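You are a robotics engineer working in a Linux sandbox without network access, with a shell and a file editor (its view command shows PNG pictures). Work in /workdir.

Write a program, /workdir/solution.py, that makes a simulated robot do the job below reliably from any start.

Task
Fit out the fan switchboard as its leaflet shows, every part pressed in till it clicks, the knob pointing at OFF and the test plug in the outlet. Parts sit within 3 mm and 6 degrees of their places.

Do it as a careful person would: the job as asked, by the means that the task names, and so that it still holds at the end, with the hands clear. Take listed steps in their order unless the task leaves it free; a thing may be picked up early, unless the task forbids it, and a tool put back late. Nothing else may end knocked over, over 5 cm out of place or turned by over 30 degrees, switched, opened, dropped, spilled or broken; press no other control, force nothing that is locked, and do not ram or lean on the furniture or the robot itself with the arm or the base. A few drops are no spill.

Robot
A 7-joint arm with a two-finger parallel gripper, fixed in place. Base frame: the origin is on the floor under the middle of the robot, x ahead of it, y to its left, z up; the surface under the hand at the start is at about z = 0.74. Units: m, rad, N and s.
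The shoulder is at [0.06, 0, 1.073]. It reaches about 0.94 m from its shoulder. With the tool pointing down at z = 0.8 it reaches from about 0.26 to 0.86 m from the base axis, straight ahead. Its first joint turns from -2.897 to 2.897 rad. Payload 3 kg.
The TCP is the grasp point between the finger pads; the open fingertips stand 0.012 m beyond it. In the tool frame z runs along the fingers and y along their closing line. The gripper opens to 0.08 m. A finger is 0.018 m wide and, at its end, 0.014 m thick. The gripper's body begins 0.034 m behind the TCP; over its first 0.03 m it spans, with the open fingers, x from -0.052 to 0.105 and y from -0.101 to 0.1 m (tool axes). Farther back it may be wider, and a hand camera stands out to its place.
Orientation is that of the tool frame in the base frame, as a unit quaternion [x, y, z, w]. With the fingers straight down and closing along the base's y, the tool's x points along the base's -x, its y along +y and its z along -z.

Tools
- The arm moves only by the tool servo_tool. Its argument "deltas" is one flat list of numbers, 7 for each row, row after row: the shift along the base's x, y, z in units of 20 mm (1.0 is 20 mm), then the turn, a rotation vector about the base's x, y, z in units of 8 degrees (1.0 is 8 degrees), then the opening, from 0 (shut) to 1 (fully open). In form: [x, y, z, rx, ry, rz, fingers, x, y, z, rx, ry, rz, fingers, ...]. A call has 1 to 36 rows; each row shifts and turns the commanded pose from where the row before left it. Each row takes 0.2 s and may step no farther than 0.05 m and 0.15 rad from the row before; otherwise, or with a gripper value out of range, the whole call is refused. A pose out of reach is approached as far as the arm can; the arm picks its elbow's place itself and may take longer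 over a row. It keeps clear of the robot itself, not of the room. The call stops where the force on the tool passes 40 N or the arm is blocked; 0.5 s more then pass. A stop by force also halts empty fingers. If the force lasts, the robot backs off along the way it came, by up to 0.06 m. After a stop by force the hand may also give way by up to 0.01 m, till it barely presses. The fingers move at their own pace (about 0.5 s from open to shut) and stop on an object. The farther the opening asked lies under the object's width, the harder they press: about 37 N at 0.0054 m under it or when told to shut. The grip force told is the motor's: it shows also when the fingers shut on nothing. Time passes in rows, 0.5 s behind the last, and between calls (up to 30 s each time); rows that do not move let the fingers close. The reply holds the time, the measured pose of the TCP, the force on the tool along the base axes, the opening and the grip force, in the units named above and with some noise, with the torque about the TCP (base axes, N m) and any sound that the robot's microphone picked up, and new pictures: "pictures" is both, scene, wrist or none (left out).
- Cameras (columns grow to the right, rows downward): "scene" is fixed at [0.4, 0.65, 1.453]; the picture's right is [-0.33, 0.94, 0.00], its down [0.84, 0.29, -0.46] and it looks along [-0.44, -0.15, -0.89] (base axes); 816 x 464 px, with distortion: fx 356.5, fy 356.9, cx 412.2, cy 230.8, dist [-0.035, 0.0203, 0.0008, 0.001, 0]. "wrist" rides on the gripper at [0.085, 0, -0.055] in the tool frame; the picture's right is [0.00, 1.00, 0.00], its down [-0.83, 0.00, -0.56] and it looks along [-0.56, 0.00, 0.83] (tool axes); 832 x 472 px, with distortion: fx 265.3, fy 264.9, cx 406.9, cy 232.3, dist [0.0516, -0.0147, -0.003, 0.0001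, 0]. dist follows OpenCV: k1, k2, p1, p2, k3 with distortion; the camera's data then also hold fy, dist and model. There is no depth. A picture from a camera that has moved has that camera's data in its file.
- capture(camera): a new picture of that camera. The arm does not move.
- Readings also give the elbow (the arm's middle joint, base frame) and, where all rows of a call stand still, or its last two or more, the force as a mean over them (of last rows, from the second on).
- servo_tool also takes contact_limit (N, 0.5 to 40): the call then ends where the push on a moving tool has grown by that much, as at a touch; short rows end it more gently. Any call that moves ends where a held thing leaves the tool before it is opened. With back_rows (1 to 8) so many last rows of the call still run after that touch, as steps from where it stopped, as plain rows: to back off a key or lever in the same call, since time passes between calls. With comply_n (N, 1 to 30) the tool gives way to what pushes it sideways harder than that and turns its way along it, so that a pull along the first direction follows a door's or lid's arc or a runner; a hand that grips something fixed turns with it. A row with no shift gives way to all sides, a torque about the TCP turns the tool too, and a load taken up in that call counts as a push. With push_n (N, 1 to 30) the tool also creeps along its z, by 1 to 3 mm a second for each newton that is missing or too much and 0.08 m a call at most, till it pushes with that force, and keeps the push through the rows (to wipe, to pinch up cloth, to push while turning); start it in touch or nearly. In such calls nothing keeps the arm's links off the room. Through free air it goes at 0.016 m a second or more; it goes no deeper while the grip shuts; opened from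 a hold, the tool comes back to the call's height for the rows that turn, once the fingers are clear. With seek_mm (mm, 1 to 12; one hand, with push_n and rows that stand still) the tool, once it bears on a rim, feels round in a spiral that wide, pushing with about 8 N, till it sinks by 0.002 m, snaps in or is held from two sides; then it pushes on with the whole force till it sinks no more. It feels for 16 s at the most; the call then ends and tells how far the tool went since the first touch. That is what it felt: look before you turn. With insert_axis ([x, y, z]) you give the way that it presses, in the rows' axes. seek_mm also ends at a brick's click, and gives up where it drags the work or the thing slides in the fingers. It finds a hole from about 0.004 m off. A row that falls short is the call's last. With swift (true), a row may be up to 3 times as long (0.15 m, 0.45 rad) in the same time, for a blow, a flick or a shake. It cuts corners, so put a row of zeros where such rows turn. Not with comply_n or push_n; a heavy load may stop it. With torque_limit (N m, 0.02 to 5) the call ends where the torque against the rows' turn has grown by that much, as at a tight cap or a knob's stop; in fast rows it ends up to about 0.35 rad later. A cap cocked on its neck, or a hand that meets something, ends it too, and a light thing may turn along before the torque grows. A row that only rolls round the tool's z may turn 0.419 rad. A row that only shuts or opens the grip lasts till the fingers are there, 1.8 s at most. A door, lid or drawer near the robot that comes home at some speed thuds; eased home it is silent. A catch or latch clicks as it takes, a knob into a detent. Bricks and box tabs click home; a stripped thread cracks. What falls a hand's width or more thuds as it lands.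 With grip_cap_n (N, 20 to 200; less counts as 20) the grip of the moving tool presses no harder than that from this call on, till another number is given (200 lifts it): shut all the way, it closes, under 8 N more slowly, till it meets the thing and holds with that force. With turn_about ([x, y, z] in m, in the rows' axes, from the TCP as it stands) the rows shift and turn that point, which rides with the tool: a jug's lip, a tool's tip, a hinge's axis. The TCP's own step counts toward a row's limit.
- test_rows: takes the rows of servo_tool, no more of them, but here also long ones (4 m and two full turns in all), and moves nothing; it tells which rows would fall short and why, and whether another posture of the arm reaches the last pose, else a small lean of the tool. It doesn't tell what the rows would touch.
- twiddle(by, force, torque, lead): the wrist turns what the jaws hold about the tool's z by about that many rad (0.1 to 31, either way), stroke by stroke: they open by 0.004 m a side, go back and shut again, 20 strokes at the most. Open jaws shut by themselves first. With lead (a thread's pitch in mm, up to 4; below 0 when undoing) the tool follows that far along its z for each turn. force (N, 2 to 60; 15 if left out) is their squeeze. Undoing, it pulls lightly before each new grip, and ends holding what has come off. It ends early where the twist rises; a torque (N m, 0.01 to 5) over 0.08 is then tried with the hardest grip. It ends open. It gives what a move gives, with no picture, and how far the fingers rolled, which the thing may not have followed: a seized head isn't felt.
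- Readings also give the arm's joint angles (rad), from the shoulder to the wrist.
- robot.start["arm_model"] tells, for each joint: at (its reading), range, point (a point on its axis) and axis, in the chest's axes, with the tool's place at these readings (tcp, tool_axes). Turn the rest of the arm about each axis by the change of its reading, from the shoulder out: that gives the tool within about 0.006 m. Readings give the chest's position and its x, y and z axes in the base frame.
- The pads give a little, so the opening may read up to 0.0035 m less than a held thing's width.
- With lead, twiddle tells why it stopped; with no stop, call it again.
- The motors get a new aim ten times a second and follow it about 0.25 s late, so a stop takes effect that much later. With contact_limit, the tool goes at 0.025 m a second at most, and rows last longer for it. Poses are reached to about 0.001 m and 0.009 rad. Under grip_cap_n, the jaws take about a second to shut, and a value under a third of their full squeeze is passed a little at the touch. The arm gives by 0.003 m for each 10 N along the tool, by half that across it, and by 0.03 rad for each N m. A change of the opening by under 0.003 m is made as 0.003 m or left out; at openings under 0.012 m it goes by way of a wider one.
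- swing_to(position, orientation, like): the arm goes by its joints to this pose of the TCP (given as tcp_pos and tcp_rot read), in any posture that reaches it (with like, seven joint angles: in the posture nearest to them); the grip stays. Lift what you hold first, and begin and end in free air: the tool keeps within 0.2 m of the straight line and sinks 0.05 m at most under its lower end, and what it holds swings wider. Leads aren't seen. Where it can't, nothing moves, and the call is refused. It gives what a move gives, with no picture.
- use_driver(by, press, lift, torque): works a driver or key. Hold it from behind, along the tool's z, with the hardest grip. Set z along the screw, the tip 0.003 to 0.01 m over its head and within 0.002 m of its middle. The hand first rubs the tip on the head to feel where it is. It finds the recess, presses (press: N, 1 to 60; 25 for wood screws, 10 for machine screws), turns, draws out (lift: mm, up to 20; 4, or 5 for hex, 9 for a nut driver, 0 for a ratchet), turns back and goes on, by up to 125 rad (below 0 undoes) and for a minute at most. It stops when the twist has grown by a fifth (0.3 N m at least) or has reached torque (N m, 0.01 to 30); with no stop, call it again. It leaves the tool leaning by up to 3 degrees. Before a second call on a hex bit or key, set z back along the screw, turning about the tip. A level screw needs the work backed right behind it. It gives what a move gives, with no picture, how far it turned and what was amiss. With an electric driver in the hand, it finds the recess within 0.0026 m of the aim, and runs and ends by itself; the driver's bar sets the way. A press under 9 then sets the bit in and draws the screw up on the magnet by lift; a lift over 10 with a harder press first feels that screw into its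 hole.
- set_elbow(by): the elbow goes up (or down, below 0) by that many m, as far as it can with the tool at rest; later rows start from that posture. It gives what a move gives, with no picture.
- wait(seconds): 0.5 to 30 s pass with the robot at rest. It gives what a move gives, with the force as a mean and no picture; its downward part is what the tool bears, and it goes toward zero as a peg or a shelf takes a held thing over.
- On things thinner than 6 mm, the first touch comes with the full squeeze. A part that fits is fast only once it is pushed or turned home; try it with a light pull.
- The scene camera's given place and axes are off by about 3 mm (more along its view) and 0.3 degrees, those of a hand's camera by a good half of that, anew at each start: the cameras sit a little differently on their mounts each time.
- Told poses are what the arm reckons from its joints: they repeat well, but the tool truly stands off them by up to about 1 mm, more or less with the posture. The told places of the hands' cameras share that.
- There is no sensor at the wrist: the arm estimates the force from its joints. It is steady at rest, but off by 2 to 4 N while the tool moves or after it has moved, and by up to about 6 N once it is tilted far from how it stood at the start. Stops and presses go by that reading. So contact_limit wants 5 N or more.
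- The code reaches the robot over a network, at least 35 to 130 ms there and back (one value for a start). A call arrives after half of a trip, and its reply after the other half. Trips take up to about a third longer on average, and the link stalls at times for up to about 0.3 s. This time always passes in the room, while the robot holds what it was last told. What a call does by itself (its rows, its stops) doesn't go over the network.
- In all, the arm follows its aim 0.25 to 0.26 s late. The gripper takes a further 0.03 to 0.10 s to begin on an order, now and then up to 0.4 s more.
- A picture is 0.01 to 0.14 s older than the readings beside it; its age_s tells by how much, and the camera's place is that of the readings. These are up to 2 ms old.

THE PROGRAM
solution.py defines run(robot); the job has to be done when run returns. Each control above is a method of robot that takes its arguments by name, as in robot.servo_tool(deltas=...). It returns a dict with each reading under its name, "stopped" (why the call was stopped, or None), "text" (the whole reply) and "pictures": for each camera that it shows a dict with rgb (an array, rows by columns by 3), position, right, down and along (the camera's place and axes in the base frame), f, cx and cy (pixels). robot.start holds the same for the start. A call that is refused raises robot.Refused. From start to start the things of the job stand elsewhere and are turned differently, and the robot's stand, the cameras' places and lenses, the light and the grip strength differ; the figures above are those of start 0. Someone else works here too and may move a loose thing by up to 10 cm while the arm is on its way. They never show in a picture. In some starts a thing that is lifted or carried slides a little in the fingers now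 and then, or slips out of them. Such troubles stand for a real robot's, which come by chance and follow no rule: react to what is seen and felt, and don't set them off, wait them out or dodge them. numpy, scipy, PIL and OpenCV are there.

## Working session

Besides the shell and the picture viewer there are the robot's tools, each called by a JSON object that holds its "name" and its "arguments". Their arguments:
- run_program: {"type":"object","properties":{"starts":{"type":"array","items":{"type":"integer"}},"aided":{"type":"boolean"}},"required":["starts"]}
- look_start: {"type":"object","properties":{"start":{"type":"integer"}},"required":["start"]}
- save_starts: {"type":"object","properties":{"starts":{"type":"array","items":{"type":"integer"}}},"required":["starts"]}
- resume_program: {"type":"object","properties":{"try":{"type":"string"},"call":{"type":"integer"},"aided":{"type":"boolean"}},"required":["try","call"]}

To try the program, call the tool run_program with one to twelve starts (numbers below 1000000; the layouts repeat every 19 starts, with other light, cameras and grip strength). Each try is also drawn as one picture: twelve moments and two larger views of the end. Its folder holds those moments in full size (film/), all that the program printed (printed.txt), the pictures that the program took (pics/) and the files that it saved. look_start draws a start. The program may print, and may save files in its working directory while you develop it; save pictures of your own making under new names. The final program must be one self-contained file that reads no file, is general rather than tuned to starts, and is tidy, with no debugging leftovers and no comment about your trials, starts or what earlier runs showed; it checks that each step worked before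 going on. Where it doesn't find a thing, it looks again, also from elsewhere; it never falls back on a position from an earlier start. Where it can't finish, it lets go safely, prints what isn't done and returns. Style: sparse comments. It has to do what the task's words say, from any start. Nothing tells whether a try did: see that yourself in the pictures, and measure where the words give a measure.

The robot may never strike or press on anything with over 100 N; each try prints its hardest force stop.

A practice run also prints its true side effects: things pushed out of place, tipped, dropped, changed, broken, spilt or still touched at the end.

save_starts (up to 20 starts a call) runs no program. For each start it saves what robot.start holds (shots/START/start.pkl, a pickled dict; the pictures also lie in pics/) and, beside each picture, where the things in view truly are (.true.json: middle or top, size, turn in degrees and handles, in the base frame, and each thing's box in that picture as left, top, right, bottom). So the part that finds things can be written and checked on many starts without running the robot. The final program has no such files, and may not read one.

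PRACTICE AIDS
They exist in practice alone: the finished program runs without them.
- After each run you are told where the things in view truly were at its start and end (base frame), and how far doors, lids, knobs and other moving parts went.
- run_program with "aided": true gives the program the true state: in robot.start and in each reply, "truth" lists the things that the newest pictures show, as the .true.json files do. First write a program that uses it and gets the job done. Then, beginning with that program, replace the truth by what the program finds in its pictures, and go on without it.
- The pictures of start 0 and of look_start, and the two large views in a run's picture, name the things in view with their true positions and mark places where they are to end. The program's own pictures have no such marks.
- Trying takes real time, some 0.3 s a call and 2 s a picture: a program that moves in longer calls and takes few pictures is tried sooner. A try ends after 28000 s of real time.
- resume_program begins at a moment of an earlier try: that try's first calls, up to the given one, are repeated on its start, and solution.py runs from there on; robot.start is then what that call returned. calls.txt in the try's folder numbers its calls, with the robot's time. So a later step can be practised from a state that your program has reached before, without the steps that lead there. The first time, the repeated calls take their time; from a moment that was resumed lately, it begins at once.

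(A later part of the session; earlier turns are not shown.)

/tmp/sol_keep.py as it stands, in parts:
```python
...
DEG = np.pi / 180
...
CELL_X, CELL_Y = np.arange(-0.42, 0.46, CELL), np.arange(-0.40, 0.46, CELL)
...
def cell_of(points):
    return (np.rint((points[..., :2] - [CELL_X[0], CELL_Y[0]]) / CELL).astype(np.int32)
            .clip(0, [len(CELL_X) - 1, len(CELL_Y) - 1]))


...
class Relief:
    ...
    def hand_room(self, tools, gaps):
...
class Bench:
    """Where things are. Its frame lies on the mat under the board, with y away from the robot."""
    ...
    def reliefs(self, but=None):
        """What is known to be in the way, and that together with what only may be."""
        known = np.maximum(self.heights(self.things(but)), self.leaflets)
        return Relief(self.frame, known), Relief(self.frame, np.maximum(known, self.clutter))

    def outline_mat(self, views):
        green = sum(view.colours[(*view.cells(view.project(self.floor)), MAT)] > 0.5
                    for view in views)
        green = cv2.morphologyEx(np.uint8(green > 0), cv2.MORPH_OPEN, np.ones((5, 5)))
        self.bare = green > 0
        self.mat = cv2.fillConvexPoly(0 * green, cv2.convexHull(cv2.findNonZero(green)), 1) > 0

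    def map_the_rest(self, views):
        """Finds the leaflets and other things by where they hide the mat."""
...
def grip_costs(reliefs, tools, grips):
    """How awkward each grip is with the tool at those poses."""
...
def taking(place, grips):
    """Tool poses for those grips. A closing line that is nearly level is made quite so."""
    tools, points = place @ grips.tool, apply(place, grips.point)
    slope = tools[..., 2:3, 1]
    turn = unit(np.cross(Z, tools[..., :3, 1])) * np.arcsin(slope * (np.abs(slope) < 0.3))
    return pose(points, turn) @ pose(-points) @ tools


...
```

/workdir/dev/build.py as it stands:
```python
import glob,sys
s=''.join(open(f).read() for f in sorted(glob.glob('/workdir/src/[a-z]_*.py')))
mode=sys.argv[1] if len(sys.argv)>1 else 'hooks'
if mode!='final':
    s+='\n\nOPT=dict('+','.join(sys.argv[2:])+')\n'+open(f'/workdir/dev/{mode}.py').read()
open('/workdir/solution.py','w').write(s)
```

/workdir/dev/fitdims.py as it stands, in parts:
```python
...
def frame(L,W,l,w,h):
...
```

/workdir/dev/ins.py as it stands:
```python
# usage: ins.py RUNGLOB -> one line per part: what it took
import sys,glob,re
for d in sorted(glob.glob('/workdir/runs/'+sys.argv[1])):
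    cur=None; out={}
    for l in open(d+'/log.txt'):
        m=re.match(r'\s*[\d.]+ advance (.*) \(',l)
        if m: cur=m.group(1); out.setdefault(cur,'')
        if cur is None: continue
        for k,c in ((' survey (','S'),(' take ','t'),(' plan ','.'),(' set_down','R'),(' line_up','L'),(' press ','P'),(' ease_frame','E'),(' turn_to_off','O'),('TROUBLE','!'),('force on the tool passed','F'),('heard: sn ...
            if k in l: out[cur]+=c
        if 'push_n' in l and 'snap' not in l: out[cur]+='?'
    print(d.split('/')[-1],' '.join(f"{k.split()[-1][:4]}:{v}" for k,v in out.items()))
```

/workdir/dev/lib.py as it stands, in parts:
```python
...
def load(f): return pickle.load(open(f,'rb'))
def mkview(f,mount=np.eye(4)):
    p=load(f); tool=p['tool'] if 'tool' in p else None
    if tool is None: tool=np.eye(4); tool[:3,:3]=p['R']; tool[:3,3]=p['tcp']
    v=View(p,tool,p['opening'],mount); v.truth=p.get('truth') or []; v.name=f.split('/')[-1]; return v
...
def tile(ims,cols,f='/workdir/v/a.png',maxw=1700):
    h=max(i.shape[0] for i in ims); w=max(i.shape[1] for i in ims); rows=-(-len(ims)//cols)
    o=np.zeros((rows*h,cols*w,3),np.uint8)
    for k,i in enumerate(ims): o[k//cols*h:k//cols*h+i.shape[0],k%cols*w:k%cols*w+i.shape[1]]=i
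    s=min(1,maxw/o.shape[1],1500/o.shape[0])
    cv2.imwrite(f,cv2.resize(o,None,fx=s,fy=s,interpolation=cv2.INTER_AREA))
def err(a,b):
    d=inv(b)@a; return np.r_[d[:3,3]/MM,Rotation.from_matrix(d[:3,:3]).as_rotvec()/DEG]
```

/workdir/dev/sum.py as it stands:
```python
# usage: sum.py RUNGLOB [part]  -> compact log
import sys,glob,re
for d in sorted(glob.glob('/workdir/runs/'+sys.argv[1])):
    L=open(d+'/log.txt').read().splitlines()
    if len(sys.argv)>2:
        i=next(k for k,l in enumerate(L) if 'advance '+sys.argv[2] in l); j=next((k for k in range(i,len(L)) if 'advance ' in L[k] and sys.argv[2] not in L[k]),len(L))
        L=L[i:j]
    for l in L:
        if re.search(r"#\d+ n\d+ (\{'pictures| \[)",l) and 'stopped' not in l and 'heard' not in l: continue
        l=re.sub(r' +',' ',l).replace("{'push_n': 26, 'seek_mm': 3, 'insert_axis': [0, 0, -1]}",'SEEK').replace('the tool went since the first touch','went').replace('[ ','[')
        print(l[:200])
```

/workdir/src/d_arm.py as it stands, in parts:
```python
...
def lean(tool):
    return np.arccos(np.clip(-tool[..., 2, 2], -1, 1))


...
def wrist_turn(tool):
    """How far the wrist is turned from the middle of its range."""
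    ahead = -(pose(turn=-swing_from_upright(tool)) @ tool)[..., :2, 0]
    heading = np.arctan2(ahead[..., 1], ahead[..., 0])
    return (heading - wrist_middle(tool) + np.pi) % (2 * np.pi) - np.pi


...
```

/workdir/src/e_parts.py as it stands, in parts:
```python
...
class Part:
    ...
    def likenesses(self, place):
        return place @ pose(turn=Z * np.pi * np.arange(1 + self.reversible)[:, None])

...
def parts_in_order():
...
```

{"name": "run_program", "arguments": {"starts": [36,37,19,20,21,22,23,24]}}

```text
start 36: the program ran to its end; ended at 445 s after 224 calls; force stops 1, the hardest at 40 N; side effects: none; picture: runs/022_start36/film.png
truly, at the start (base frame, m): black fuse module middle [0.144, 0.458, 0.758], turned -50.0 degrees; red lamp module middle [0.5, 0.497, 0.755], turned -99.0 degrees; white switch module middle [0.187, 0.337, 0.756], turned -73.0 degrees; grey regulator module middle [0.426, 0.462, 0.759], turned -148.0 degrees; white switch module middle [0.036, 0.617, 0.756], turned -141.0 degrees; white outlet module middle [0.074, 0.669, 0.754], turned -132.0 degrees; cover frame middle [0.276, 0.65, 0.745], turned -40.0 degrees; speed knob middle [0.066, 0.476, 0.749], turned 8.0 degrees; orange test plug middle [0.441, 0.571, 0.761], turned 141.0 degrees
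truly, at the end (base frame, m): black fuse module middle [0.157, 0.572, 0.781], turned 135.0 degrees; red lamp module middle [0.173, 0.556, 0.778], turned -45.0 degrees; white switch module middle [0.236, 0.492, 0.779], turned 135.0 degrees; grey regulator module middle [0.212, 0.516, 0.782], turned -45.0 degrees; white switch module middle [0.188, 0.54, 0.778], turned -45.0 degrees; white outlet module middle [0.26, 0.468, 0.777], turned -45.0 degrees; cover frame middle [0.212, 0.516, 0.785], turned -45.0 degrees; speed knob middle [0.212, 0.516, 0.8], turned -45.0 degrees; orange test plug middle [0.261, 0.469, 0.796], turned -45.0 degrees; red t-shirt middle [0.474, 0.25, 0.757], its own corners (two of the hem, then the upper outer ends) [[0.583, 0.277, 0.757], [0.439, 0.338, 0.753], [0.312, 0.164, 0.761], [0.408, 0.13, 0.784]], the middle of its top edge [0.469, 0.189, 0.741], 36% lying open; switchboard leaflet middle [0.42, 0.789, 0.873], turned -46.0 degrees; yellow scrap tray middle [-0.063, 0.693, 0.752], turned -45.0 degrees
 167.2 TROUBLE the second switch has left the fingers
All parts have clicked home.
 445.3 end {'calls': 224, 'views': 51}

start 37: the program ran to its end; ended at 348 s after 199 calls; force stops 0; side effects: none; picture: runs/022_start37/film.png
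truly, at the start (base frame, m): black fuse module middle [0.302, 0.341, 0.758], turned 109.0 degrees; red lamp module middle [0.376, 0.373, 0.755], turned -152.0 degrees; white switch module middle [0.136, 0.585, 0.756], turned 75.0 degrees; grey regulator module middle [0.244, 0.422, 0.759], turned -145.0 degrees; white switch module middle [0.5, 0.504, 0.756], turned 21.0 degrees; white outlet module middle [0.093, 0.663, 0.754], turned -78.0 degrees; cover frame middle [0.387, 0.734, 0.745], turned -45.0 degrees; speed knob middle [0.268, 0.734, 0.749], turned 177.0 degrees; orange test plug middle [0.41, 0.445, 0.761], turned 89.0 degrees; red t-shirt middle [0.545, 0.321, 0.757], its own corners (two of the hem, then the upper outer ends) [[0.654, 0.347, 0.757], [0.51, 0.408, 0.753], [0.383, 0.234, 0.761], [0.479, 0.201, 0.784]], the middle of its top edge [0.54, 0.26, 0.741], 36% lying open
truly, at the end (base frame, m): black fuse module middle [0.227, 0.643, 0.781], turned 135.0 degrees; red lamp module middle [0.243, 0.627, 0.779], turned -45.0 degrees; white switch module middle [0.307, 0.563, 0.778], turned 135.0 degrees; grey regulator module middle [0.283, 0.587, 0.782], turned -45.0 degrees; white switch module middle [0.259, 0.611, 0.779], turned 135.0 degrees; cover frame middle [0.283, 0.587, 0.785], turned -45.0 degrees; speed knob middle [0.283, 0.587, 0.8], turned -44.0 degrees; cracked impeller middle [0.125, 0.893, 0.756], turned -45.0 degrees; switchboard leaflet middle [0.531, 0.84, 0.873], turned -47.0 degrees; yellow scrap tray middle [0.007, 0.764, 0.752], turned -45.0 degrees; exhaust fan leaflet middle [0.148, 1.152, 0.873], turned -45.0 degrees
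 313.9 TROUBLE the test plug has clicked but is not seen in its place
All parts have clicked home.
 347.6 end {'calls': 199, 'views': 45}

start 19: the program ran to its end; ended at 470 s after 244 calls; force stops 0; side effects: none; picture: runs/022_start19/film.png
truly, at the start (base frame, m): black fuse module middle [0.301, 0.614, 0.758], turned 48.0 degrees; red lamp module middle [0.411, 0.535, 0.755], turned 127.0 degrees; white switch module middle [0.177, 0.364, 0.756], turned -118.0 degrees; grey regulator module middle [0.351, 0.345, 0.759], turned -158.0 degrees; white switch module middle [0.35, 0.273, 0.756], turned 125.0 degrees; white outlet module middle [0.273, 0.346, 0.754], turned -86.0 degrees; cover frame middle [0.101, 0.578, 0.745], turned 18.0 degrees; speed knob middle [0.061, 0.318, 0.749], turned 138.0 degrees; orange test plug middle [0.413, 0.664, 0.756], turned 14.0 degrees; yellow scrap tray middle [-0.085, 0.395, 0.752], turned 0.0 degrees; switchboard leaflet middle [0.207, 0.783, 0.873], turned 0.0 degrees
truly, at the end (base frame, m): black fuse module middle [0.156, 0.465, 0.78], turned 0.0 degrees; red lamp module middle [0.179, 0.465, 0.778], turned 179.0 degrees; white switch module middle [0.201, 0.465, 0.778], turned 0.0 degrees; grey regulator module middle [0.235, 0.465, 0.782], turned 0.0 degrees; white switch module middle [0.269, 0.465, 0.778], turned 0.0 degrees; white outlet module middle [0.302, 0.465, 0.777], turned 0.0 degrees; cover frame middle [0.235, 0.465, 0.785], turned 0.0 degrees; speed knob middle [0.235, 0.465, 0.8], turned 0.0 degrees; orange test plug middle [0.302, 0.466, 0.796], turned 0.0 degrees; switchboard leaflet middle [0.207, 0.783, 0.873], turned 0.0 degrees; red t-shirt middle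 [0.608, 0.462, 0.757], its own corners (two of the hem, then the upper outer ends) [[0.667, 0.558, 0.757], [0.521, 0.499, 0.753], [0.555, 0.287, 0.761], [0.646, 0.331, 0.784]], the middle of its top edge [0.648, 0.416, 0.741], 36% lying open; yellow scrap tray middle [-0.085, 0.395, 0.752], turned 0.0 degrees
 410.1 TROUBLE the test plug is not where it was
All parts have clicked home.
 469.8 end {'calls': 244, 'views': 57}

start 20: the program ran to its end; ended at 770 s after 332 calls; force stops 0; side effects: none; picture: runs/022_start20/film.png
truly, at the start (base frame, m): black fuse module middle [0.543, -0.028, 0.758], turned -163.0 degrees; red lamp module middle [0.455, -0.335, 0.755], turned -34.0 degrees; white switch module middle [0.281, -0.217, 0.756], turned 87.0 degrees; grey regulator module middle [0.366, -0.108, 0.759], turned -3.0 degrees; white switch module middle [0.253, -0.279, 0.756], turned 123.0 degrees; white outlet module middle [0.478, 0.041, 0.754], turned -139.0 degrees; cover frame middle [0.63, -0.219, 0.745], turned -108.0 degrees; speed knob middle [0.459, -0.071, 0.749], turned 158.0 degrees; orange test plug middle [0.403, -0.43, 0.761], turned -4.0 degrees; yellow scrap tray middle [0.622, 0.064, 0.752], turned -135.0 degrees; white grille middle [0.739, 0.195, 0.822], turned -135.0 degrees; red spinner nut middle [0.739, 0.195, 0.815], turned -135.0 degrees; cracked impeller middle [0.751, -0.054, 0.756], turned -135.0 degrees
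truly, at the end (base frame, m): black fuse module middle [0.368, -0.024, 0.758], turned 149.0 degrees; red lamp module middle [0.455, -0.335, 0.755], turned -34.0 degrees; white switch module middle [0.281, -0.217, 0.756], turned 87.0 degrees; grey regulator module middle [0.366, -0.108, 0.759], turned -3.0 degrees; white switch module middle [0.253, -0.279, 0.756], turned 123.0 degrees; white outlet module middle [0.478, 0.041, 0.754], turned -139.0 degrees; cover frame middle [0.63, -0.219, 0.745], turned -108.0 degrees; speed knob middle [0.459, -0.071, 0.749], turned 158.0 degrees; orange test plug middle [0.403, -0.43, 0.761], turned -4.0 degrees; cracked impeller middle [0.751, -0.054, 0.756], turned -135.0 degrees; switchboard leaflet middle [0.712, -0.445, 0.873], turned -136.0 degrees; yellow scrap tray middle [0.628, 0.072, 0.752], turned -133.0 degrees; white grille middle [0.739, 0.195, 0.822], turned -135.0 degrees; exhaust fan leaflet middle [1.01, -0.076, 0.873], turned -135.0 degrees
  66.1 TROUBLE the arm was stopped on its way
 125.1 TROUBLE the fingers met something on the way to the fuse
 187.7 TROUBLE the fingers met something on the way to the fuse
 261.1 TROUBLE the fingers met something on the way to the fuse
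 325.4 TROUBLE the fingers met something on the way to the fuse
 381.4 TROUBLE the fingers met something on the way to the fuse
 444.4 TROUBLE the fingers met something on the way to the fuse
 478.3 TROUBLE the hand finds no way to take the fuse
 564.6 TROUBLE the fingers met something on the way to the fuse
 671.6 TROUBLE the arm was stopped on its way
 724.7 TROUBLE the fuse is not where it was
Stopped: the fuse is not where it was.
Not fitted: fuse, lamp, first switch, second switch, regulator, outlet, cover frame, knob, test plug.
 770.2 end {'calls': 332, 'views': 99}

start 21: the program ran to its end; ended at 406 s after 217 calls; force stops 0; side effects: none; picture: runs/022_start21/film.png
truly, at the start (base frame, m): black fuse module middle [0.134, 0.399, 0.758], turned 179.0 degrees; red lamp module middle [0.232, 0.351, 0.755], turned -108.0 degrees; white switch module middle [0.085, 0.508, 0.756], turned -138.0 degrees; grey regulator module middle [0.299, 0.292, 0.759], turned -104.0 degrees; white switch module middle [0.373, 0.356, 0.756], turned -4.0 degrees; white outlet module middle [0.002, 0.535, 0.754], turned -139.0 degrees; cover frame middle [0.292, 0.614, 0.745], turned -43.0 degrees; speed knob middle [0.123, 0.652, 0.749], turned -43.0 degrees; orange test plug middle [0.447, 0.532, 0.761], turned -43.0 degrees; yellow scrap tray middle [-0.028, 0.658, 0.752], turned -45.0 degrees
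truly, at the end (base frame, m): black fuse module middle [0.192, 0.536, 0.78], turned 135.0 degrees; red lamp module middle [0.208, 0.521, 0.778], turned -45.0 degrees; white switch module middle [0.271, 0.457, 0.778], turned -45.0 degrees; grey regulator module middle [0.248, 0.481, 0.782], turned -45.0 degrees; white switch module middle [0.224, 0.505, 0.779], turned 135.0 degrees; white outlet module middle [0.295, 0.433, 0.777], turned -45.0 degrees; cover frame middle [0.248, 0.481, 0.785], turned 135.0 degrees; speed knob middle [0.248, 0.481, 0.8], turned -44.0 degrees; orange test plug middle [0.296, 0.434, 0.796], turned -45.0 degrees; switchboard leaflet middle [0.474, 0.734, 0.873], turned -49.0 degrees; red t-shirt middle [0.509, 0.215, 0.757], its own corners (two of the hem, then the upper outer ends) [[0.619, 0.241, 0.757], [0.474, 0.302, 0.753], [0.348, 0.128, 0.761], [0.444, 0.095, 0.784]], the middle of its top edge [0.504, 0.154, 0.741], 36% lying open; yellow scrap tray middle [-0.028, 0.658, 0.752], turned -45.0 degrees
  84.8 TROUBLE the fuse has clicked but is not seen in its place
All parts have clicked home.
 405.5 end {'calls': 217, 'views': 48}

start 22: the program ran to its end; ended at 396 s after 211 calls; force stops 1, the hardest at 40 N; side effects: none; picture: runs/022_start22/film.png
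truly, at the start (base frame, m): black fuse module middle [0.373, -0.394, 0.758], turned 2.0 degrees; red lamp module middle [0.264, -0.278, 0.755], turned -60.0 degrees; white switch module middle [0.347, -0.298, 0.756], turned -146.0 degrees; grey regulator module middle [0.432, -0.448, 0.759], turned 6.0 degrees; white switch module middle [0.44, -0.162, 0.756], turned -140.0 degrees; white outlet module middle [0.548, -0.109, 0.754], turned -18.0 degrees; cover frame middle [0.641, -0.334, 0.745], turned -133.0 degrees; speed knob middle [0.732, -0.369, 0.749], turned -47.0 degrees; orange test plug middle [0.548, -0.485, 0.763], turned -4.0 degrees; yellow scrap tray middle [0.693, -0.007, 0.752], turned -135.0 degrees
truly, at the end (base frame, m): red lamp module middle [0.556, -0.243, 0.778], turned 45.0 degrees; white switch module middle [0.492, -0.307, 0.779], turned -135.0 degrees; grey regulator module middle [0.516, -0.283, 0.781], turned -135.0 degrees; white switch module middle [0.54, -0.259, 0.778], turned -135.0 degrees; white outlet module middle [0.468, -0.331, 0.776], turned -135.0 degrees; cover frame middle [0.516, -0.283, 0.785], turned -135.0 degrees; speed knob middle [0.516, -0.283, 0.8], turned -137.0 degrees; orange test plug middle [0.469, -0.331, 0.796], turned -135.0 degrees; red t-shirt middle [0.25, -0.545, 0.757], its own corners (two of the hem, then the upper outer ends) [[0.277, -0.654, 0.757], [0.338, -0.51, 0.753], [0.164, -0.383, 0.761], [0.13, -0.479, 0.784]], the middle of its top edge [0.189, -0.54, 0.741], 36% lying open; switchboard leaflet middle [0.754, -0.541, 0.873], turned -135.0 degrees; yellow scrap tray middle [0.693, -0.007, 0.752], turned -135.0 degrees
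  58.7 TROUBLE the fuse is not where it was
All parts have clicked home.
 396.0 end {'calls': 211, 'views': 48}

start 23: the program ran to its end; ended at 403 s after 211 calls; force stops 0; side effects: none; picture: runs/022_start23/film.png
truly, at the start (base frame, m): black fuse module middle [0.107, 0.603, 0.758], turned -138.0 degrees; red lamp module middle [0.425, 0.408, 0.755], turned 178.0 degrees; white switch module middle [0.053, 0.448, 0.756], turned -124.0 degrees; grey regulator module middle [0.353, 0.285, 0.759], turned 123.0 degrees; white switch module middle [0.038, 0.556, 0.756], turned 102.0 degrees; white outlet module middle [0.123, 0.39, 0.754], turned 85.0 degrees; cover frame middle [0.302, 0.657, 0.745], turned -43.0 degrees; speed knob middle [0.075, 0.52, 0.749], turned -45.0 degrees; orange test plug middle [0.459, 0.531, 0.761], turned -76.0 degrees; yellow scrap tray middle [-0.028, 0.658, 0.752], turned -45.0 degrees; cracked impeller middle [0.09, 0.787, 0.756], turned -45.0 degrees; white grille middle [-0.159, 0.774, 0.822], turned -45.0 degrees; red spinner nut middle [-0.159, 0.774, 0.815], turned -45.0 degrees
truly, at the end (base frame, m): black fuse module middle [0.192, 0.537, 0.78], turned -45.0 degrees; red lamp module middle [0.208, 0.521, 0.778], turned 135.0 degrees; white switch module middle [0.272, 0.457, 0.778], turned -45.0 degrees; grey regulator module middle [0.248, 0.481, 0.782], turned -45.0 degrees; white switch module middle [0.224, 0.505, 0.778], turned 135.0 degrees; white outlet module middle [0.295, 0.433, 0.777], turned -46.0 degrees; cover frame middle [0.248, 0.481, 0.785], turned -45.0 degrees; speed knob middle [0.248, 0.481, 0.8], turned -45.0 degrees; orange test plug middle [0.296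, 0.434, 0.796], turned -46.0 degrees; red t-shirt middle [0.509, 0.215, 0.757], its own corners (two of the hem, then the upper outer ends) [[0.619, 0.241, 0.757], [0.474, 0.302, 0.753], [0.348, 0.128, 0.761], [0.444, 0.095, 0.784]], the middle of its top edge [0.504, 0.154, 0.741], 36% lying open; switchboard leaflet middle [0.46, 0.763, 0.873], turned -41.0 degrees; yellow scrap tray middle [-0.028, 0.658, 0.752], turned -45.0 degrees
 216.6 TROUBLE the arm was stopped on its way
All parts have clicked home.
 403.4 end {'calls': 211, 'views': 49}

start 24: the program ran to its end; ended at 330 s after 161 calls; force stops 0; side effects: none; picture: runs/022_start24/film.png
truly, at the start (base frame, m): black fuse module middle [0.53, 0.095, 0.758], turned -22.0 degrees; red lamp module middle [0.529, 0.325, 0.755], turned -2.0 degrees; white switch module middle [0.495, 0.177, 0.756], turned 127.0 degrees; grey regulator module middle [0.628, -0.012, 0.759], turned 82.0 degrees; white switch module middle [0.481, 0.351, 0.756], turned 158.0 degrees; white outlet module middle [0.726, 0.373, 0.754], turned -47.0 degrees; cover frame middle [0.764, 0.183, 0.745], turned -88.0 degrees; speed knob middle [0.481, 0.258, 0.749], turned 68.0 degrees; orange test plug middle [0.786, 0.013, 0.762], turned 165.0 degrees; red t-shirt middle [0.612, -0.208, 0.757], its own corners (two of the hem, then the upper outer ends) [[0.708, -0.267, 0.757], [0.649, -0.122, 0.753], [0.437, -0.155, 0.761], [0.481, -0.247, 0.784]], the middle of its top edge [0.565, -0.248, 0.741], 36% lying open; orange t-shirt middle [0.559, -0.534, 0.756], its own corners (two of the hem, then the upper outer ends) [[0.583, -0.643, 0.742], [0.561, -0.562, 0.749], [0.48, -0.537, 0.741],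 [0.555, -0.566, 0.741]], the middle of its top edge [0.617, -0.361, 0.753], 34% lying open
truly, at the end (base frame, m): black fuse module middle [0.615, 0.244, 0.78], turned 90.0 degrees; red lamp module middle [0.615, 0.221, 0.778], turned 90.0 degrees; white switch module middle [0.615, 0.131, 0.778], turned 90.0 degrees; grey regulator module middle [0.615, 0.165, 0.782], turned -90.0 degrees; white switch module middle [0.615, 0.199, 0.778], turned 90.0 degrees; white outlet module middle [0.615, 0.098, 0.777], turned -90.0 degrees; cover frame middle [0.615, 0.165, 0.785], turned 90.0 degrees; speed knob middle [0.615, 0.165, 0.8], turned -89.0 degrees; orange test plug middle [0.616, 0.097, 0.796], turned -90.0 degrees; switchboard leaflet middle [0.943, 0.159, 0.873], turned -93.0 degrees; red t-shirt middle [0.612, -0.208, 0.757], its own corners (two of the hem, then the upper outer ends) [[0.708, -0.267, 0.757], [0.649, -0.122, 0.753], [0.437, -0.155, 0.761], [0.481, -0.247, 0.784]], the middle of its top edge [0.565, -0.248, 0.741], 36% lying open; yellow scrap tray middle [0.545, 0.485, 0.752], turned -90.0 degrees
All parts have clicked home.
 329.9 end {'calls': 161, 'views': 38}
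```

```bash
cd /workdir; python3 dev/ins.py '022*' | cut -c1-250; python3 dev/sum.py 022_start20 fuse | cut -c1-230 | grep -v "view\|lamp\|switch\|regul\|outlet\|cover\|knob\|plug\|free_hand\|advance\|survey" | head -70
```

```text
022_start19 fuse:St.Rt.L* lamp:t.L* swit:t.L* swit:t.Rt.L* regu:t.L* outl:t.L* fram:t.LEP* knob:t.L* plug:t.Rt..Rt..Rt.!St.L*
022_start20 fuse:St.v!St.!St.!St..!St.!St.!St.!Stt!St.!St.Rt..v!St.!S
022_start21 fuse:St.L*!S lamp:t.L?P* swit:t.L* swit:t.L* regu:t.L?P* outl:t.L* fram:t.LEP* knob:t.L* plug:t.Rt.L*
022_start22 fuse:St.!St.L?P* lamp:t.L* swit:t.LF* swit:t.L* regu:t.L* outl:t.L?** fram:t.LEP* knob:t.Rt.L* plug:t.L*
022_start23 fuse:St.L* lamp:t.Rt.L* swit:t.L* swit:t.L* regu:t.L* outl:t.v!St.L* fram:t.LP* knob:t.L*O plug:t.Rt.L*
022_start24 fuse:St.L* lamp:t.L* swit:t.L* swit:t.L* regu:t.L* outl:t.L* fram:t.LP* knob:t.L* plug:t.Rt.L*
022_start36 fuse:St.Rt.LF* lamp:t.L* swit:t.L* swit:t.v!St.L* regu:t.Rt.L?* outl:t.L* fram:t.LEP* knob:t.L* plug:t.Rt.L*
022_start37 fuse:St.L?P* lamp:t.L?P* swit:t.L* swit:t.L* regu:t.L* outl:t.L* fram:t.LP* knob:t.L* plug:t.L*!S
 31.4 board [444.6 -211.5 778. ] mount [0.4 1.1 -0.7 -0. -0. 0.1]
 31.4 fuse [-199.3 -61.6 -39.6 -0.7 0.8 -28.5]
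 31.4 take fuse (call 23)
 31.4 plan fuse grip [0. 0. -33. -0. -0. -180.] gap 58 rest None 0.1s
 59.0 track [-199.7 -61. -40.1 -0.5 0.7 -27.8] moved [-0.7 0.4 -0.5 0.2 0. 0.7] e0.65 c0.84 m0.00
 62.0 #27 n4 {'contact_limit': 8} [-199.5 -60.8 -7.4 -174.5 43.3 0.9] miss [-0.3 0.1 0.3 0.1 -0. 0.1] F [-0.3, -0.4, 0.1] op 58.0 
 64.9 insert fuse (call 29)
 66.1 #30 n6 [-166.7 -44.9 53.6 -177. 31.5 1.1] miss [-88.1 44.8 -1.1 -0.5 -0.6 20.2] F [-1.0, 0.1, -0.4] op 0.0 ['stopped in row 4: the held thing left the tool; the commande']
 66.1 TROUBLE the arm was stopped on its way
 94.9 board [444.6 -211.5 778.6] mount [-0.2 0.9 -0.8 -0.1 0.1 0.1]
 94.9 fuse [-217.1 -8.4 -29.8 -14.3 -86.6 -15. ]
 94.9 take fuse (call 52)
 94.9 plan fuse grip [-9.2 -0. -34.2 -68.9 -0. -166.3] gap 58 rest [-188. -80.1 -39.4 -0. 0. -60. ] 3.5s
 122.6 track [-216.6 -8. -29.8 -14. -86.5 -14.7] moved [-0. 0.5 -0.3 0.3 0.2 -0. ] e0.72 c0.64 m0.00
 125.1 #56 n4 {'contact_limit': 8} [-247.8 2.5 1.3 159.8 -26.2 61.9] miss [14.3 -0.2 -14.4 -0.3 0.1 -0. ] F [-1.7, -1.8, 0.9] op 58.0 ['stopped in row 4: the force on the tool changed by as much a']
 125.1 TROUBLE the fingers met something on the way to the fuse
 154.0 board [444.5 -211.6 779.1] mount [0.4 1.4 -1.6 -0.1 -0. 0.1]
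 154.0 fuse [-217.3 -8.4 -30.2 -14.1 -85.5 -14.4]
 154.0 take fuse (call 78)
 154.0 plan fuse grip [9.2 0. -34.2 0. -45. 0. ] gap 58 rest [-188. -80. -39.5 -0. 0. 120. ] 3.7s
 185.2 track [-217.9 -8.7 -30.7 -113.2 18.8 121.1] moved [0.4 0.4 0.5 0.1 -0.2 -0. ] e0.72 c0.64 m0.00
 187.7 #82 n4 {'contact_limit': 8} [-250.8 2. 1.5 160.5 -26.3 60.4] miss [12.8 0.3 -16.3 -0.1 0.1 0.1] F [-1.6, 0.2, 1.5] op 58.0 ['stopped in row 4: the force on the tool changed by as much a']
 187.7 TROUBLE the fingers met something on the way to the fuse
 216.4 board [444.5 -211.7 779.4] mount [0.1 1.3 -1.9 -0.1 0.1 0.1]
 216.4 fuse [-217. -8.4 -29.8 -14.2 -84.9 -14. ]
 216.4 take fuse (call 104)
 216.4 plan fuse grip [-5.7 -0. -30.7 -68.9 -0. -166.3] gap 58 rest [-188. -80. -39.5 0. 0. -60. ] 3.5s
 245.5 track [-217.8 -7.8 -30.6 -16.6 -89.6 -12.7] moved [-0.9 0.4 0.9 -0.6 -5.1 1.6] e0.81 c0.65 m0.00
 245.5 plan fuse grip [-12.6 0. -28.4 0. 75. 0. ] gap 58 rest [-124. -156. -39.5 0. 0. -90. ] 4.7s
 258.6 track [-216.1 -8.6 -30.6 -14.3 -85.7 -15.1] moved [-0.1 -0.2 -1.9 -0.1 4.3 -2.3] e0.73 c0.55 m0.00
 261.1 #111 n4 {'contact_limit': 8} [-242.2 0.4 -0.3 27.3 166.2 -2.7] miss [-3.2 0.1 -15.8 -0.1 -0.1 -0.2] F [-1.1, 0.6, 1.5] op 58.0 ['stopped in row 4: the force on the tool changed by as much a']
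 261.1 TROUBLE the fingers met something on the way to the fuse
 294.9 board [444.8 -211.8 778.8] mount [-0.2 0.7 -0.8 -0.2 0.1 0.1]
 294.9 fuse [-216.7 -8.5 -29.3 -14. -85.4 -14.7]
 294.9 take fuse (call 134)
 294.9 plan fuse grip [-5.7 -0. -30.7 -68.9 -0. -166.3] gap 58 rest [-188. -80.1 -39.4 -0. -0. -60. ] 4.8s
 323.1 track [-217.5 -7.9 -32. -12.1 -83.7 -16.8] moved [-2.7 0.3 0.7 -0.1 2.1 -2.3] e0.73 c0.64 m0.00
 325.4 #138 n4 {'contact_limit': 8} [-246.1 1.5 1.6 162.2 -26.7 57.6] miss [15.4 0. -19.4 0.1 -0.1 -0.2] F [-1.3, -0.1, 2.3] op 58.0 ['stopped in row 3: the force on the tool changed by as much a']
 325.4 TROUBLE the fingers met something on the way to the fuse
 354.1 board [444.6 -211.6 778.9] mount [0.4 1.3 -1.3 -0. 0. 0.1]
 354.1 fuse [-217.1 -8.4 -30.3 -14.2 -85. -14.1]
 354.1 take fuse (call 160)
 354.1 plan fuse grip [5.7 0. -30.7 0. -45. 0. ] gap 58 rest [-188. -80. -39.4 -0. -0. 120. ] 3.6s
 379.1 track [-217.7 -8.1 -29.7 -112.6 19.6 121.4] moved [-0.5 -0. 0.7 0.7 -0. -0. ] e0.70 c0.60 m0.00
 381.4 #164 n4 {'contact_limit': 8} [-245.9 2. 1.8 160.5 -26.3 60.1] miss [15.6 -0.4 -17.7 0.1 0.3 -0.3] F [-2.1, -0.1, 2.5] op 58.0 ['stopped in row 4: the force on the tool changed by as much a']
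 381.4 TROUBLE the fingers met something on the way to the fuse
 409.6 board [444.6 -211.7 780.5] mount [-0.4 1.6 -2.5 -0.1 0.2 0.1]
 409.6 fuse [-216.9 -8.4 -29.5 -113.3 18.5 121.1]
 409.6 take fuse (call 186)
 409.6 plan fuse grip [6.9 0. -29. 90. 0. -155.9] gap 52 rest [-124. -156.1 -39.4 0. 0. -90. ] 3.7s
 441.9 track [-217.1 -8.7 -30.7 -113.2 18.9 120.3] moved [1.2 0.3 0. 0.7 0.3 -0.3] e0.77 c0.47 m0.00
 444.4 #190 n4 {'contact_limit': 8} [-244.7 0.9 -0.4 25.2 151.8 -5.7] miss [-9. 0.2 -19.7 0.1 0.2 -0.1] F [-2.4, -0.4, -0.4] op 51.9 ['stopped in row 4: the force on the tool changed by as much a']
 444.4 TROUBLE the fingers met something on the way to the fuse
 478.3 board [444.6 -211.6 779.6] mount [0.2 1.2 -1.8 -0.1 0. 0.1]
 478.3 fuse [-365.4 354.3 -34.6 -4.5 19. 32.2]
 478.3 take fuse (call 213)
 478.3 TROUBLE the hand finds no way to take the fuse
 529.6 board [444.7 -211.6 778.5] mount [0.2 0.8 -0.6 -0.1 0.1 0.1]
 529.6 fuse [-216.9 -8.6 -29.9 -14.7 -85.5 -14.7]
 529.6 take fuse (call 234)
 529.6 plan fuse grip [-6.9 0. -29. 0. 60. 0. ] gap 52 rest [-124. -156. -39.5 -0. 0. 90. ] 3.6s
 561.6 track [-215.5 -8.9 -29.8 -14.6 -85.8 -15. ] moved [0.2 0.1 -1.4 -0.2 -0.3 -0.3] e0.71 c0.50 m0.00
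 564.6 #238 n4 {'contact_limit': 8} [-242.7 0.6 -14.3 24.9 151.7 -6.3] miss [-2.9 0.1 -6.3 0.1 0.1 -0.4] F [-1.4, -0.3, 1.0] op 51.9 ['stopped in row 4: the force on the tool changed by as much a']
 564.6 TROUBLE the fingers met something on the way to the fuse
 599.3 board [444.6 -211.6 778.6] mount [0.8 1.3 -0.9 -0. -0.1 0.1]
 599.3 fuse [-216.8 -8.5 -30.1 -14.2 -84.9 -13.9]
 599.3 take fuse (call 261)
 599.3 plan fuse grip [7.7 0. -27.1 109.6 0. -142.8] gap 58 rest [-124. -156. -39.5 -0. -0. 90. ] 3.7s
 636.7 track [-215.4 -9.2 -30.4 -112.8 20.1 120.6] moved [0.2 0.3 -1.6 1.4 0.5 -0.2] e0.82 c0.60 m0.00
 639.6 #265 n4 {'contact_limit': 8} [-240.3 -0.3 -20.7 28.5 166.3 -2.7] miss [-0.2 0.1 -0.2 -0.1 -0.2 -0.1] F [-2.4, -0.3, 1.9] op 58.0 
```

View /workdir/runs/022_start20/film.png

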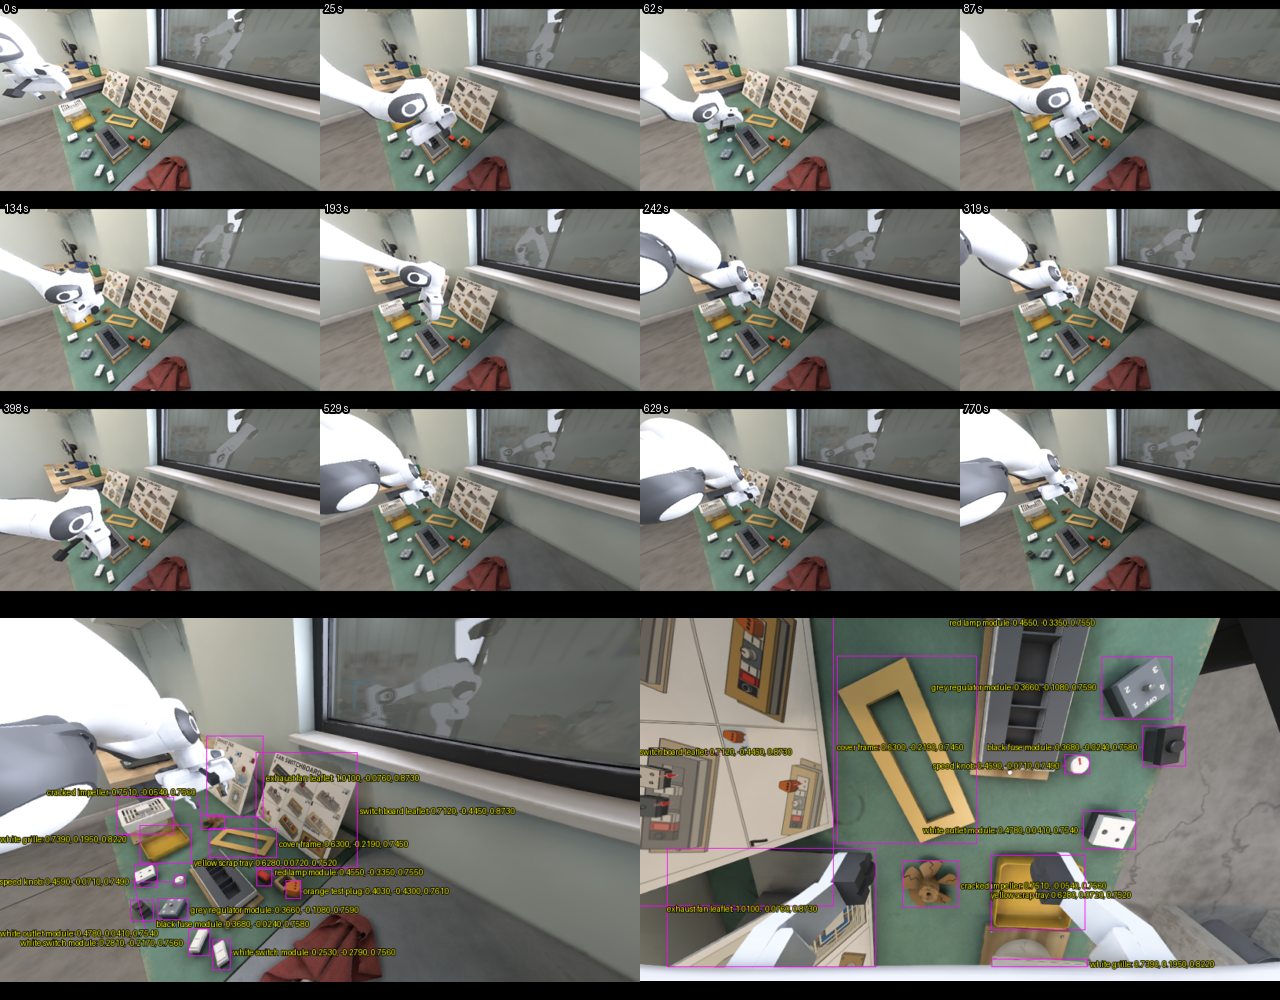

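```bash
cd /workdir; export OMP_NUM_THREADS=1; cat > /tmp/t.py <<'EOF'
exec(open('/workdir/dev/lib.py').read())
R='/workdir/runs/022_start20/'
ims=[cv2.imread(R+'map2.png')]
for n in (9+1,11,16,17):
    p=load(R+f'v{n:03d}.pkl'); ims.append(p['rgb'][::-1,::-1,::-1].copy())
tile([cv2.resize(i,(624,354)) if k else cv2.resize(i,(354,354)) for k,i in enumerate(ims)][:4],2)
EOF
python3 /tmp/t.py; grep -n "view 1[0-9]" runs/022_start20/log.txt | head -12
```

```text
56:  72.2   view 10
59:  76.4   view 11
62:  79.8   view 12
65:  83.6   view 13
68:  87.7   view 14
71:  91.1   view 15
74:  94.9   view 16
90: 122.6   view 17
100: 131.0   view 18
103: 135.3   view 19
```

View /workdir/v/a.png

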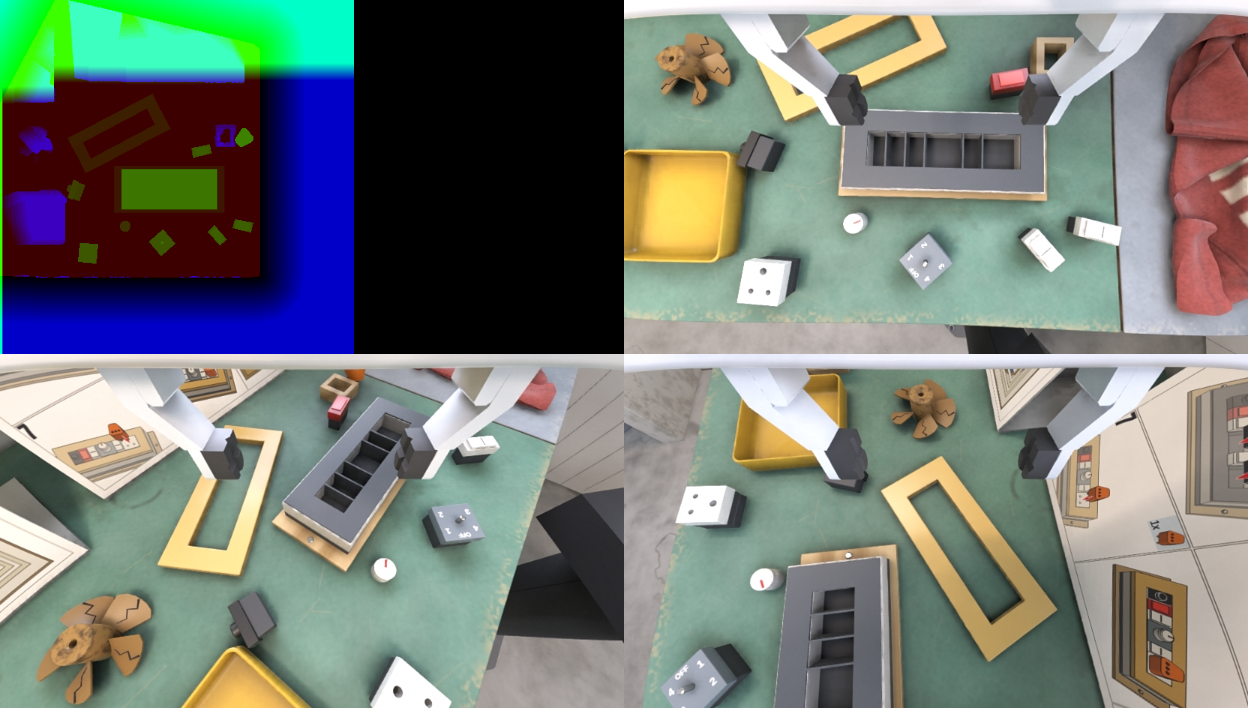

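```bash
cd /workdir; export OMP_NUM_THREADS=1; cat dev/state.py | head -40; cat > dev/tstate.py <<'EOF'
exec(open('/workdir/dev/lib.py').read())
def restore(run, views, nxt):
    R=glob.glob('/workdir/runs/'+run)[0]+'/'
    p=load(R+f'v{nxt:03d}.pkl')
    vs=[mkview(R+f'v{n:03d}.pkl',p['mount']) for n in views]
    parts=parts_in_order()
    for q,(nm,place,home) in zip(parts,p['parts']): q.place,q.home=place,home
    b=Bench(p['board'],parts); b.outline_mat(vs); b.map_the_rest(vs)
    return b,parts,vs
class FakeArm:
    def reaches(s,*a): return True
EOF
cat > /tmp/t.py <<'EOF'
exec(open('/workdir/dev/tstate.py').read())
b,parts,vs=restore('022_start20',range(10,17),17)
q=parts[0]; rel=b.reliefs(but=q)
for place in q.likenesses(q.place)[:1]:
    tools=taking(place,q.grips); c=grip_costs(rel,tools,q.grips)
    r0,r1=(r.hand_room(tools,q.grips.gap) for r in rel)
    for i in np.argsort(c)[:30]:
        if np.isfinite(c[i]): print(f'{c[i]:.2f} lean {lean(tools[i])/DEG:.0f} wrist {wrist_turn(tools[i])/DEG:.0f} gap {q.grips.gap[i]*1e3:.0f} room {r0[i]*1e3:.1f} {r1[i]*1e3:.1f}', err(tools[i],b.frame)[:3], (b.frame[:3,:3].T@tools[i][:3,2]).round(2))
i0=cell_of(np.array([-.30,-.08])); i1=cell_of(np.array([-.22,.03]))
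np.set_printoptions(linewidth=250)
print(CELL_X[i0[0]:i1[0]:2]*1000)
print((b.clutter[i0[0]:i1[0]:2,i0[1]:i1[1]:2].T[::-1]*1000).round().astype(int))
EOF
python3 /tmp/t.py
```

```text
# usage: state.py RUN VIEW EXPERIMENT k=v...  -> solution.py that begins from that view's state
import sys,pickle,glob,subprocess,numpy as np
run,view,exp=sys.argv[1:4]
p=pickle.load(open(glob.glob(f'/workdir/runs/{run}')[0]+f'/v{int(view):03d}.pkl','rb'))
subprocess.run(['python3','/workdir/dev/build.py','hooks',*sys.argv[4:]])
L=lambda a: None if a is None else a.tolist()
s=f'''
def restore(robot):
    j=Job(robot); j.mount=np.array({L(p['mount'])}); j.bench=Bench(np.array({L(p['board'])}),j.parts); j.surveys=1
    for q,(place,home) in zip(j.parts,{[(L(a),bool(b)) for _,a,b in p['parts']]}): q.place=None if place is None else np.array(place); q.home=home
    held={p['held'] and (p['held'][0],L(p['held'][1]))}
    if held: j.held=[q for q in j.parts if q.name==held[0]][0]; j.hold=np.array(held[1]); j.arm.gap=0
    return j
def run(robot):
    try: experiment(restore(robot))
    except Exception: log(traceback.format_exc(),show=True)
'''
open('/workdir/solution.py','a').write(s+open(f'/workdir/dev/{exp}.py').read())
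10.86 lean 2 wrist -12 gap 58 room 8.0 -26.5 [-240.26   -0.63   23.82] [-0.04  0.02 -1.  ]
11.09 lean 2 wrist -12 gap 52 room 10.0 -26.5 [-240.26   -0.63   23.82] [-0.04  0.02 -1.  ]
11.18 lean 32 wrist 168 gap 58 room 6.0 -22.2 [-234.19   -2.68   21.79] [-0.51  0.18 -0.84]
11.23 lean 17 wrist 168 gap 58 room 8.0 -24.2 [-237.1    -1.7    23.23] [-0.28  0.1  -0.95]
11.48 lean 32 wrist 168 gap 52 room 6.0 -22.2 [-234.19   -2.68   21.79] [-0.51  0.18 -0.84]
11.52 lean 17 wrist 168 gap 52 room 8.0 -24.2 [-237.1    -1.7    23.23] [-0.28  0.1  -0.95]
11.74 lean 13 wrist -12 gap 58 room 8.0 -28.8 [-243.47    0.46   23.53] [ 0.21 -0.06 -0.98]
11.79 lean 2 wrist 168 gap 58 room 8.0 -26.5 [-240.26   -0.63   23.82] [-0.04  0.02 -1.  ]
11.98 lean 13 wrist -12 gap 52 room 9.7 -28.8 [-243.47    0.46   23.53] [ 0.21 -0.06 -0.98]
12.03 lean 2 wrist 168 gap 52 room 10.0 -26.5 [-240.26   -0.63   23.82] [-0.04  0.02 -1.  ]
12.05 lean 2 wrist -12 gap 58 room 6.2 -31.5 [-240.47   -0.54   18.82] [-0.04  0.02 -1.  ]
12.34 lean 2 wrist -12 gap 52 room 6.2 -31.5 [-240.47   -0.54   18.82] [-0.04  0.02 -1.  ]
12.67 lean 13 wrist 168 gap 58 room 8.0 -28.8 [-243.47    0.46   23.53] [ 0.21 -0.06 -0.98]
12.91 lean 13 wrist 168 gap 52 room 9.7 -28.8 [-243.47    0.46   23.53] [ 0.21 -0.06 -0.98]
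12.91 lean 28 wrist -12 gap 58 room 7.4 -31.1 [-246.48    1.49   22.37] [ 0.44 -0.14 -0.89]
12.99 lean 2 wrist 168 gap 58 room 6.2 -31.5 [-240.47   -0.54   18.82] [-0.04  0.02 -1.  ]
13.06 lean 17 wrist 168 gap 52 room 4.1 -29.0 [-238.52   -1.2    18.46] [-0.28  0.1  -0.95]
13.13 lean 13 wrist -12 gap 58 room 4.8 -33.7 [-242.44    0.13   18.64] [ 0.21 -0.06 -0.98]
13.21 lean 28 wrist -12 gap 52 room 7.4 -31.1 [-246.48    1.49   22.37] [ 0.44 -0.14 -0.89]
13.28 lean 2 wrist 168 gap 52 room 6.2 -31.5 [-240.47   -0.54   18.82] [-0.04  0.02 -1.  ]
13.35 lean 17 wrist 168 gap 58 room 4.1 -30.7 [-238.52   -1.2    18.46] [-0.28  0.1  -0.95]
13.42 lean 13 wrist -12 gap 52 room 4.8 -33.7 [-242.44    0.13   18.64] [ 0.21 -0.06 -0.98]
13.78 lean 32 wrist 168 gap 58 room 2.4 -29.6 [-236.73   -1.8    17.58] [-0.51  0.18 -0.84]
13.84 lean 28 wrist 168 gap 58 room 7.4 -31.1 [-246.48    1.49   22.37] [ 0.44 -0.14 -0.89]
14.06 lean 32 wrist 168 gap 52 room 2.4 -29.6 [-236.73   -1.8    17.58] [-0.51  0.18 -0.84]
14.06 lean 13 wrist 168 gap 58 room 4.8 -33.7 [-242.44    0.13   18.64] [ 0.21 -0.06 -0.98]
14.13 lean 28 wrist 168 gap 52 room 7.4 -31.1 [-246.48    1.49   22.37] [ 0.44 -0.14 -0.89]
14.36 lean 13 wrist 168 gap 52 room 4.8 -33.7 [-242.44    0.13   18.64] [ 0.21 -0.06 -0.98]
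14.47 lean 28 wrist -12 gap 58 room 2.9 -35.6 [-244.29    0.77   17.93] [ 0.44 -0.14 -0.89]
14.49 lean 43 wrist -12 gap 58 room 5.3 -33.2 [-249.11    2.39   20.42] [ 0.64 -0.21 -0.74]
[-300. -296. -292. -288. -284. -280. -276. -272. -268. -264. -260. -256. -252. -248. -244. -240. -236. -232. -228. -224.]
[[ 0  0  0  0  0  0  0  0  0  0  0  0  0  0  0  0  0  0  0  0]
 [ 0  0  0  0  0  0  0  0  0  0  0  0  0  0  0  0  0  0  0  0]
 [ 0  0  0  0  0  0  0  0  0  0  0  0  0  0  0  0  0  0  0  0]
 [ 0  0  0  0  0  0  0  0  0  0  0  0  0  0  0  0  0  0  0  0]
 [ 0  0  0  0  0  0  0  0  0  0  0  0  0  0  0  0  0  0  0  0]
 [ 0  0  0  0  0  0  0  0  0  0  0  0  0  0  0  0  0  0  0  0]
 [ 0  0  0  0  0  0  0  0  0  0  0  0  0  0  0  0  0  0  0  0]
 [11 11 11 11  0  0  0  0  0  0  0  0  0  0  0  0  0  0  0  0]
 [22 22 22 22 28 28 28  0  0  0  0  0  0  0  0  0  0  0  0  0]
 [28 28 28 28 28 28 28 28  0  0  0  0  0  0  0  0  0  0  0  0]
 [33 33 33 33 33 33 33 33 33  0  0  0  0  0  0  0  0  0  0  0]
 [38 38 38 38 38 38 38 38 38 38  0  0  0  0  0  0  0  0  0  0]
 [38 38 38 38 38 38 38 38 38 38 38  0  0  0  0  0  0  0  0  0]
 [38 38 38 38 38 38 38 38 38 38 38 38  0  0  0  0  0  0  0  0]
 [38 38 38 38 38 38 38 38 38 38 38 38  0  0  0  0  0  0  0  0]
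 [38 38 38 38 38 38 38 38 38 38 38 38  0  0  0  0  0  0  0  0]
 [38 38 38 38 38 38 38 38 38 38 38  0  0  0  0  0  0  0  0  0]
 [38 38 38 38 38 38 38 38 38 38 38  0  0  0  0  0  0  0  0  0]
 [38 38 38 38 38 38 38 38 38 38 38  0  0  0  0  0  0  0  0  0]
 [38 38 38 38 38 38 38 38 38 38 38  0  0  0  0  0  0  0  0  0]
 [38 38 38 38 38 38 38 38 38 38 38  0  0  0  0  0  0  0  0  0]
 [38 38 38 38 38 38 38 38 38 38 38  0  0  0  0  0  0  0  0  0]
 [38 38 38 38 38 38 38 38 38 38 38  0  0  0  0  0  0  0  0  0]
 [38 38 38 38 38 38 38 38 38 38 38  0  0  0  0  0  0  0  0  0]
 [38 38 38 38 38 38 38 38 38 38 38  0  0  0  0  0  0  0  0  0]
 [38 38 38 38 38 38 38 38 38 38 38  0  0  0  0  0  0  0  0  0]
 [38 38 38 38 38 38 38 38 38 38 38  0  0  0  0  0  0  0  0  0]
 [38 38 38 38 38 38 38 38 38 38 38  0  0  0  0  0  0  0  0  0]]
```

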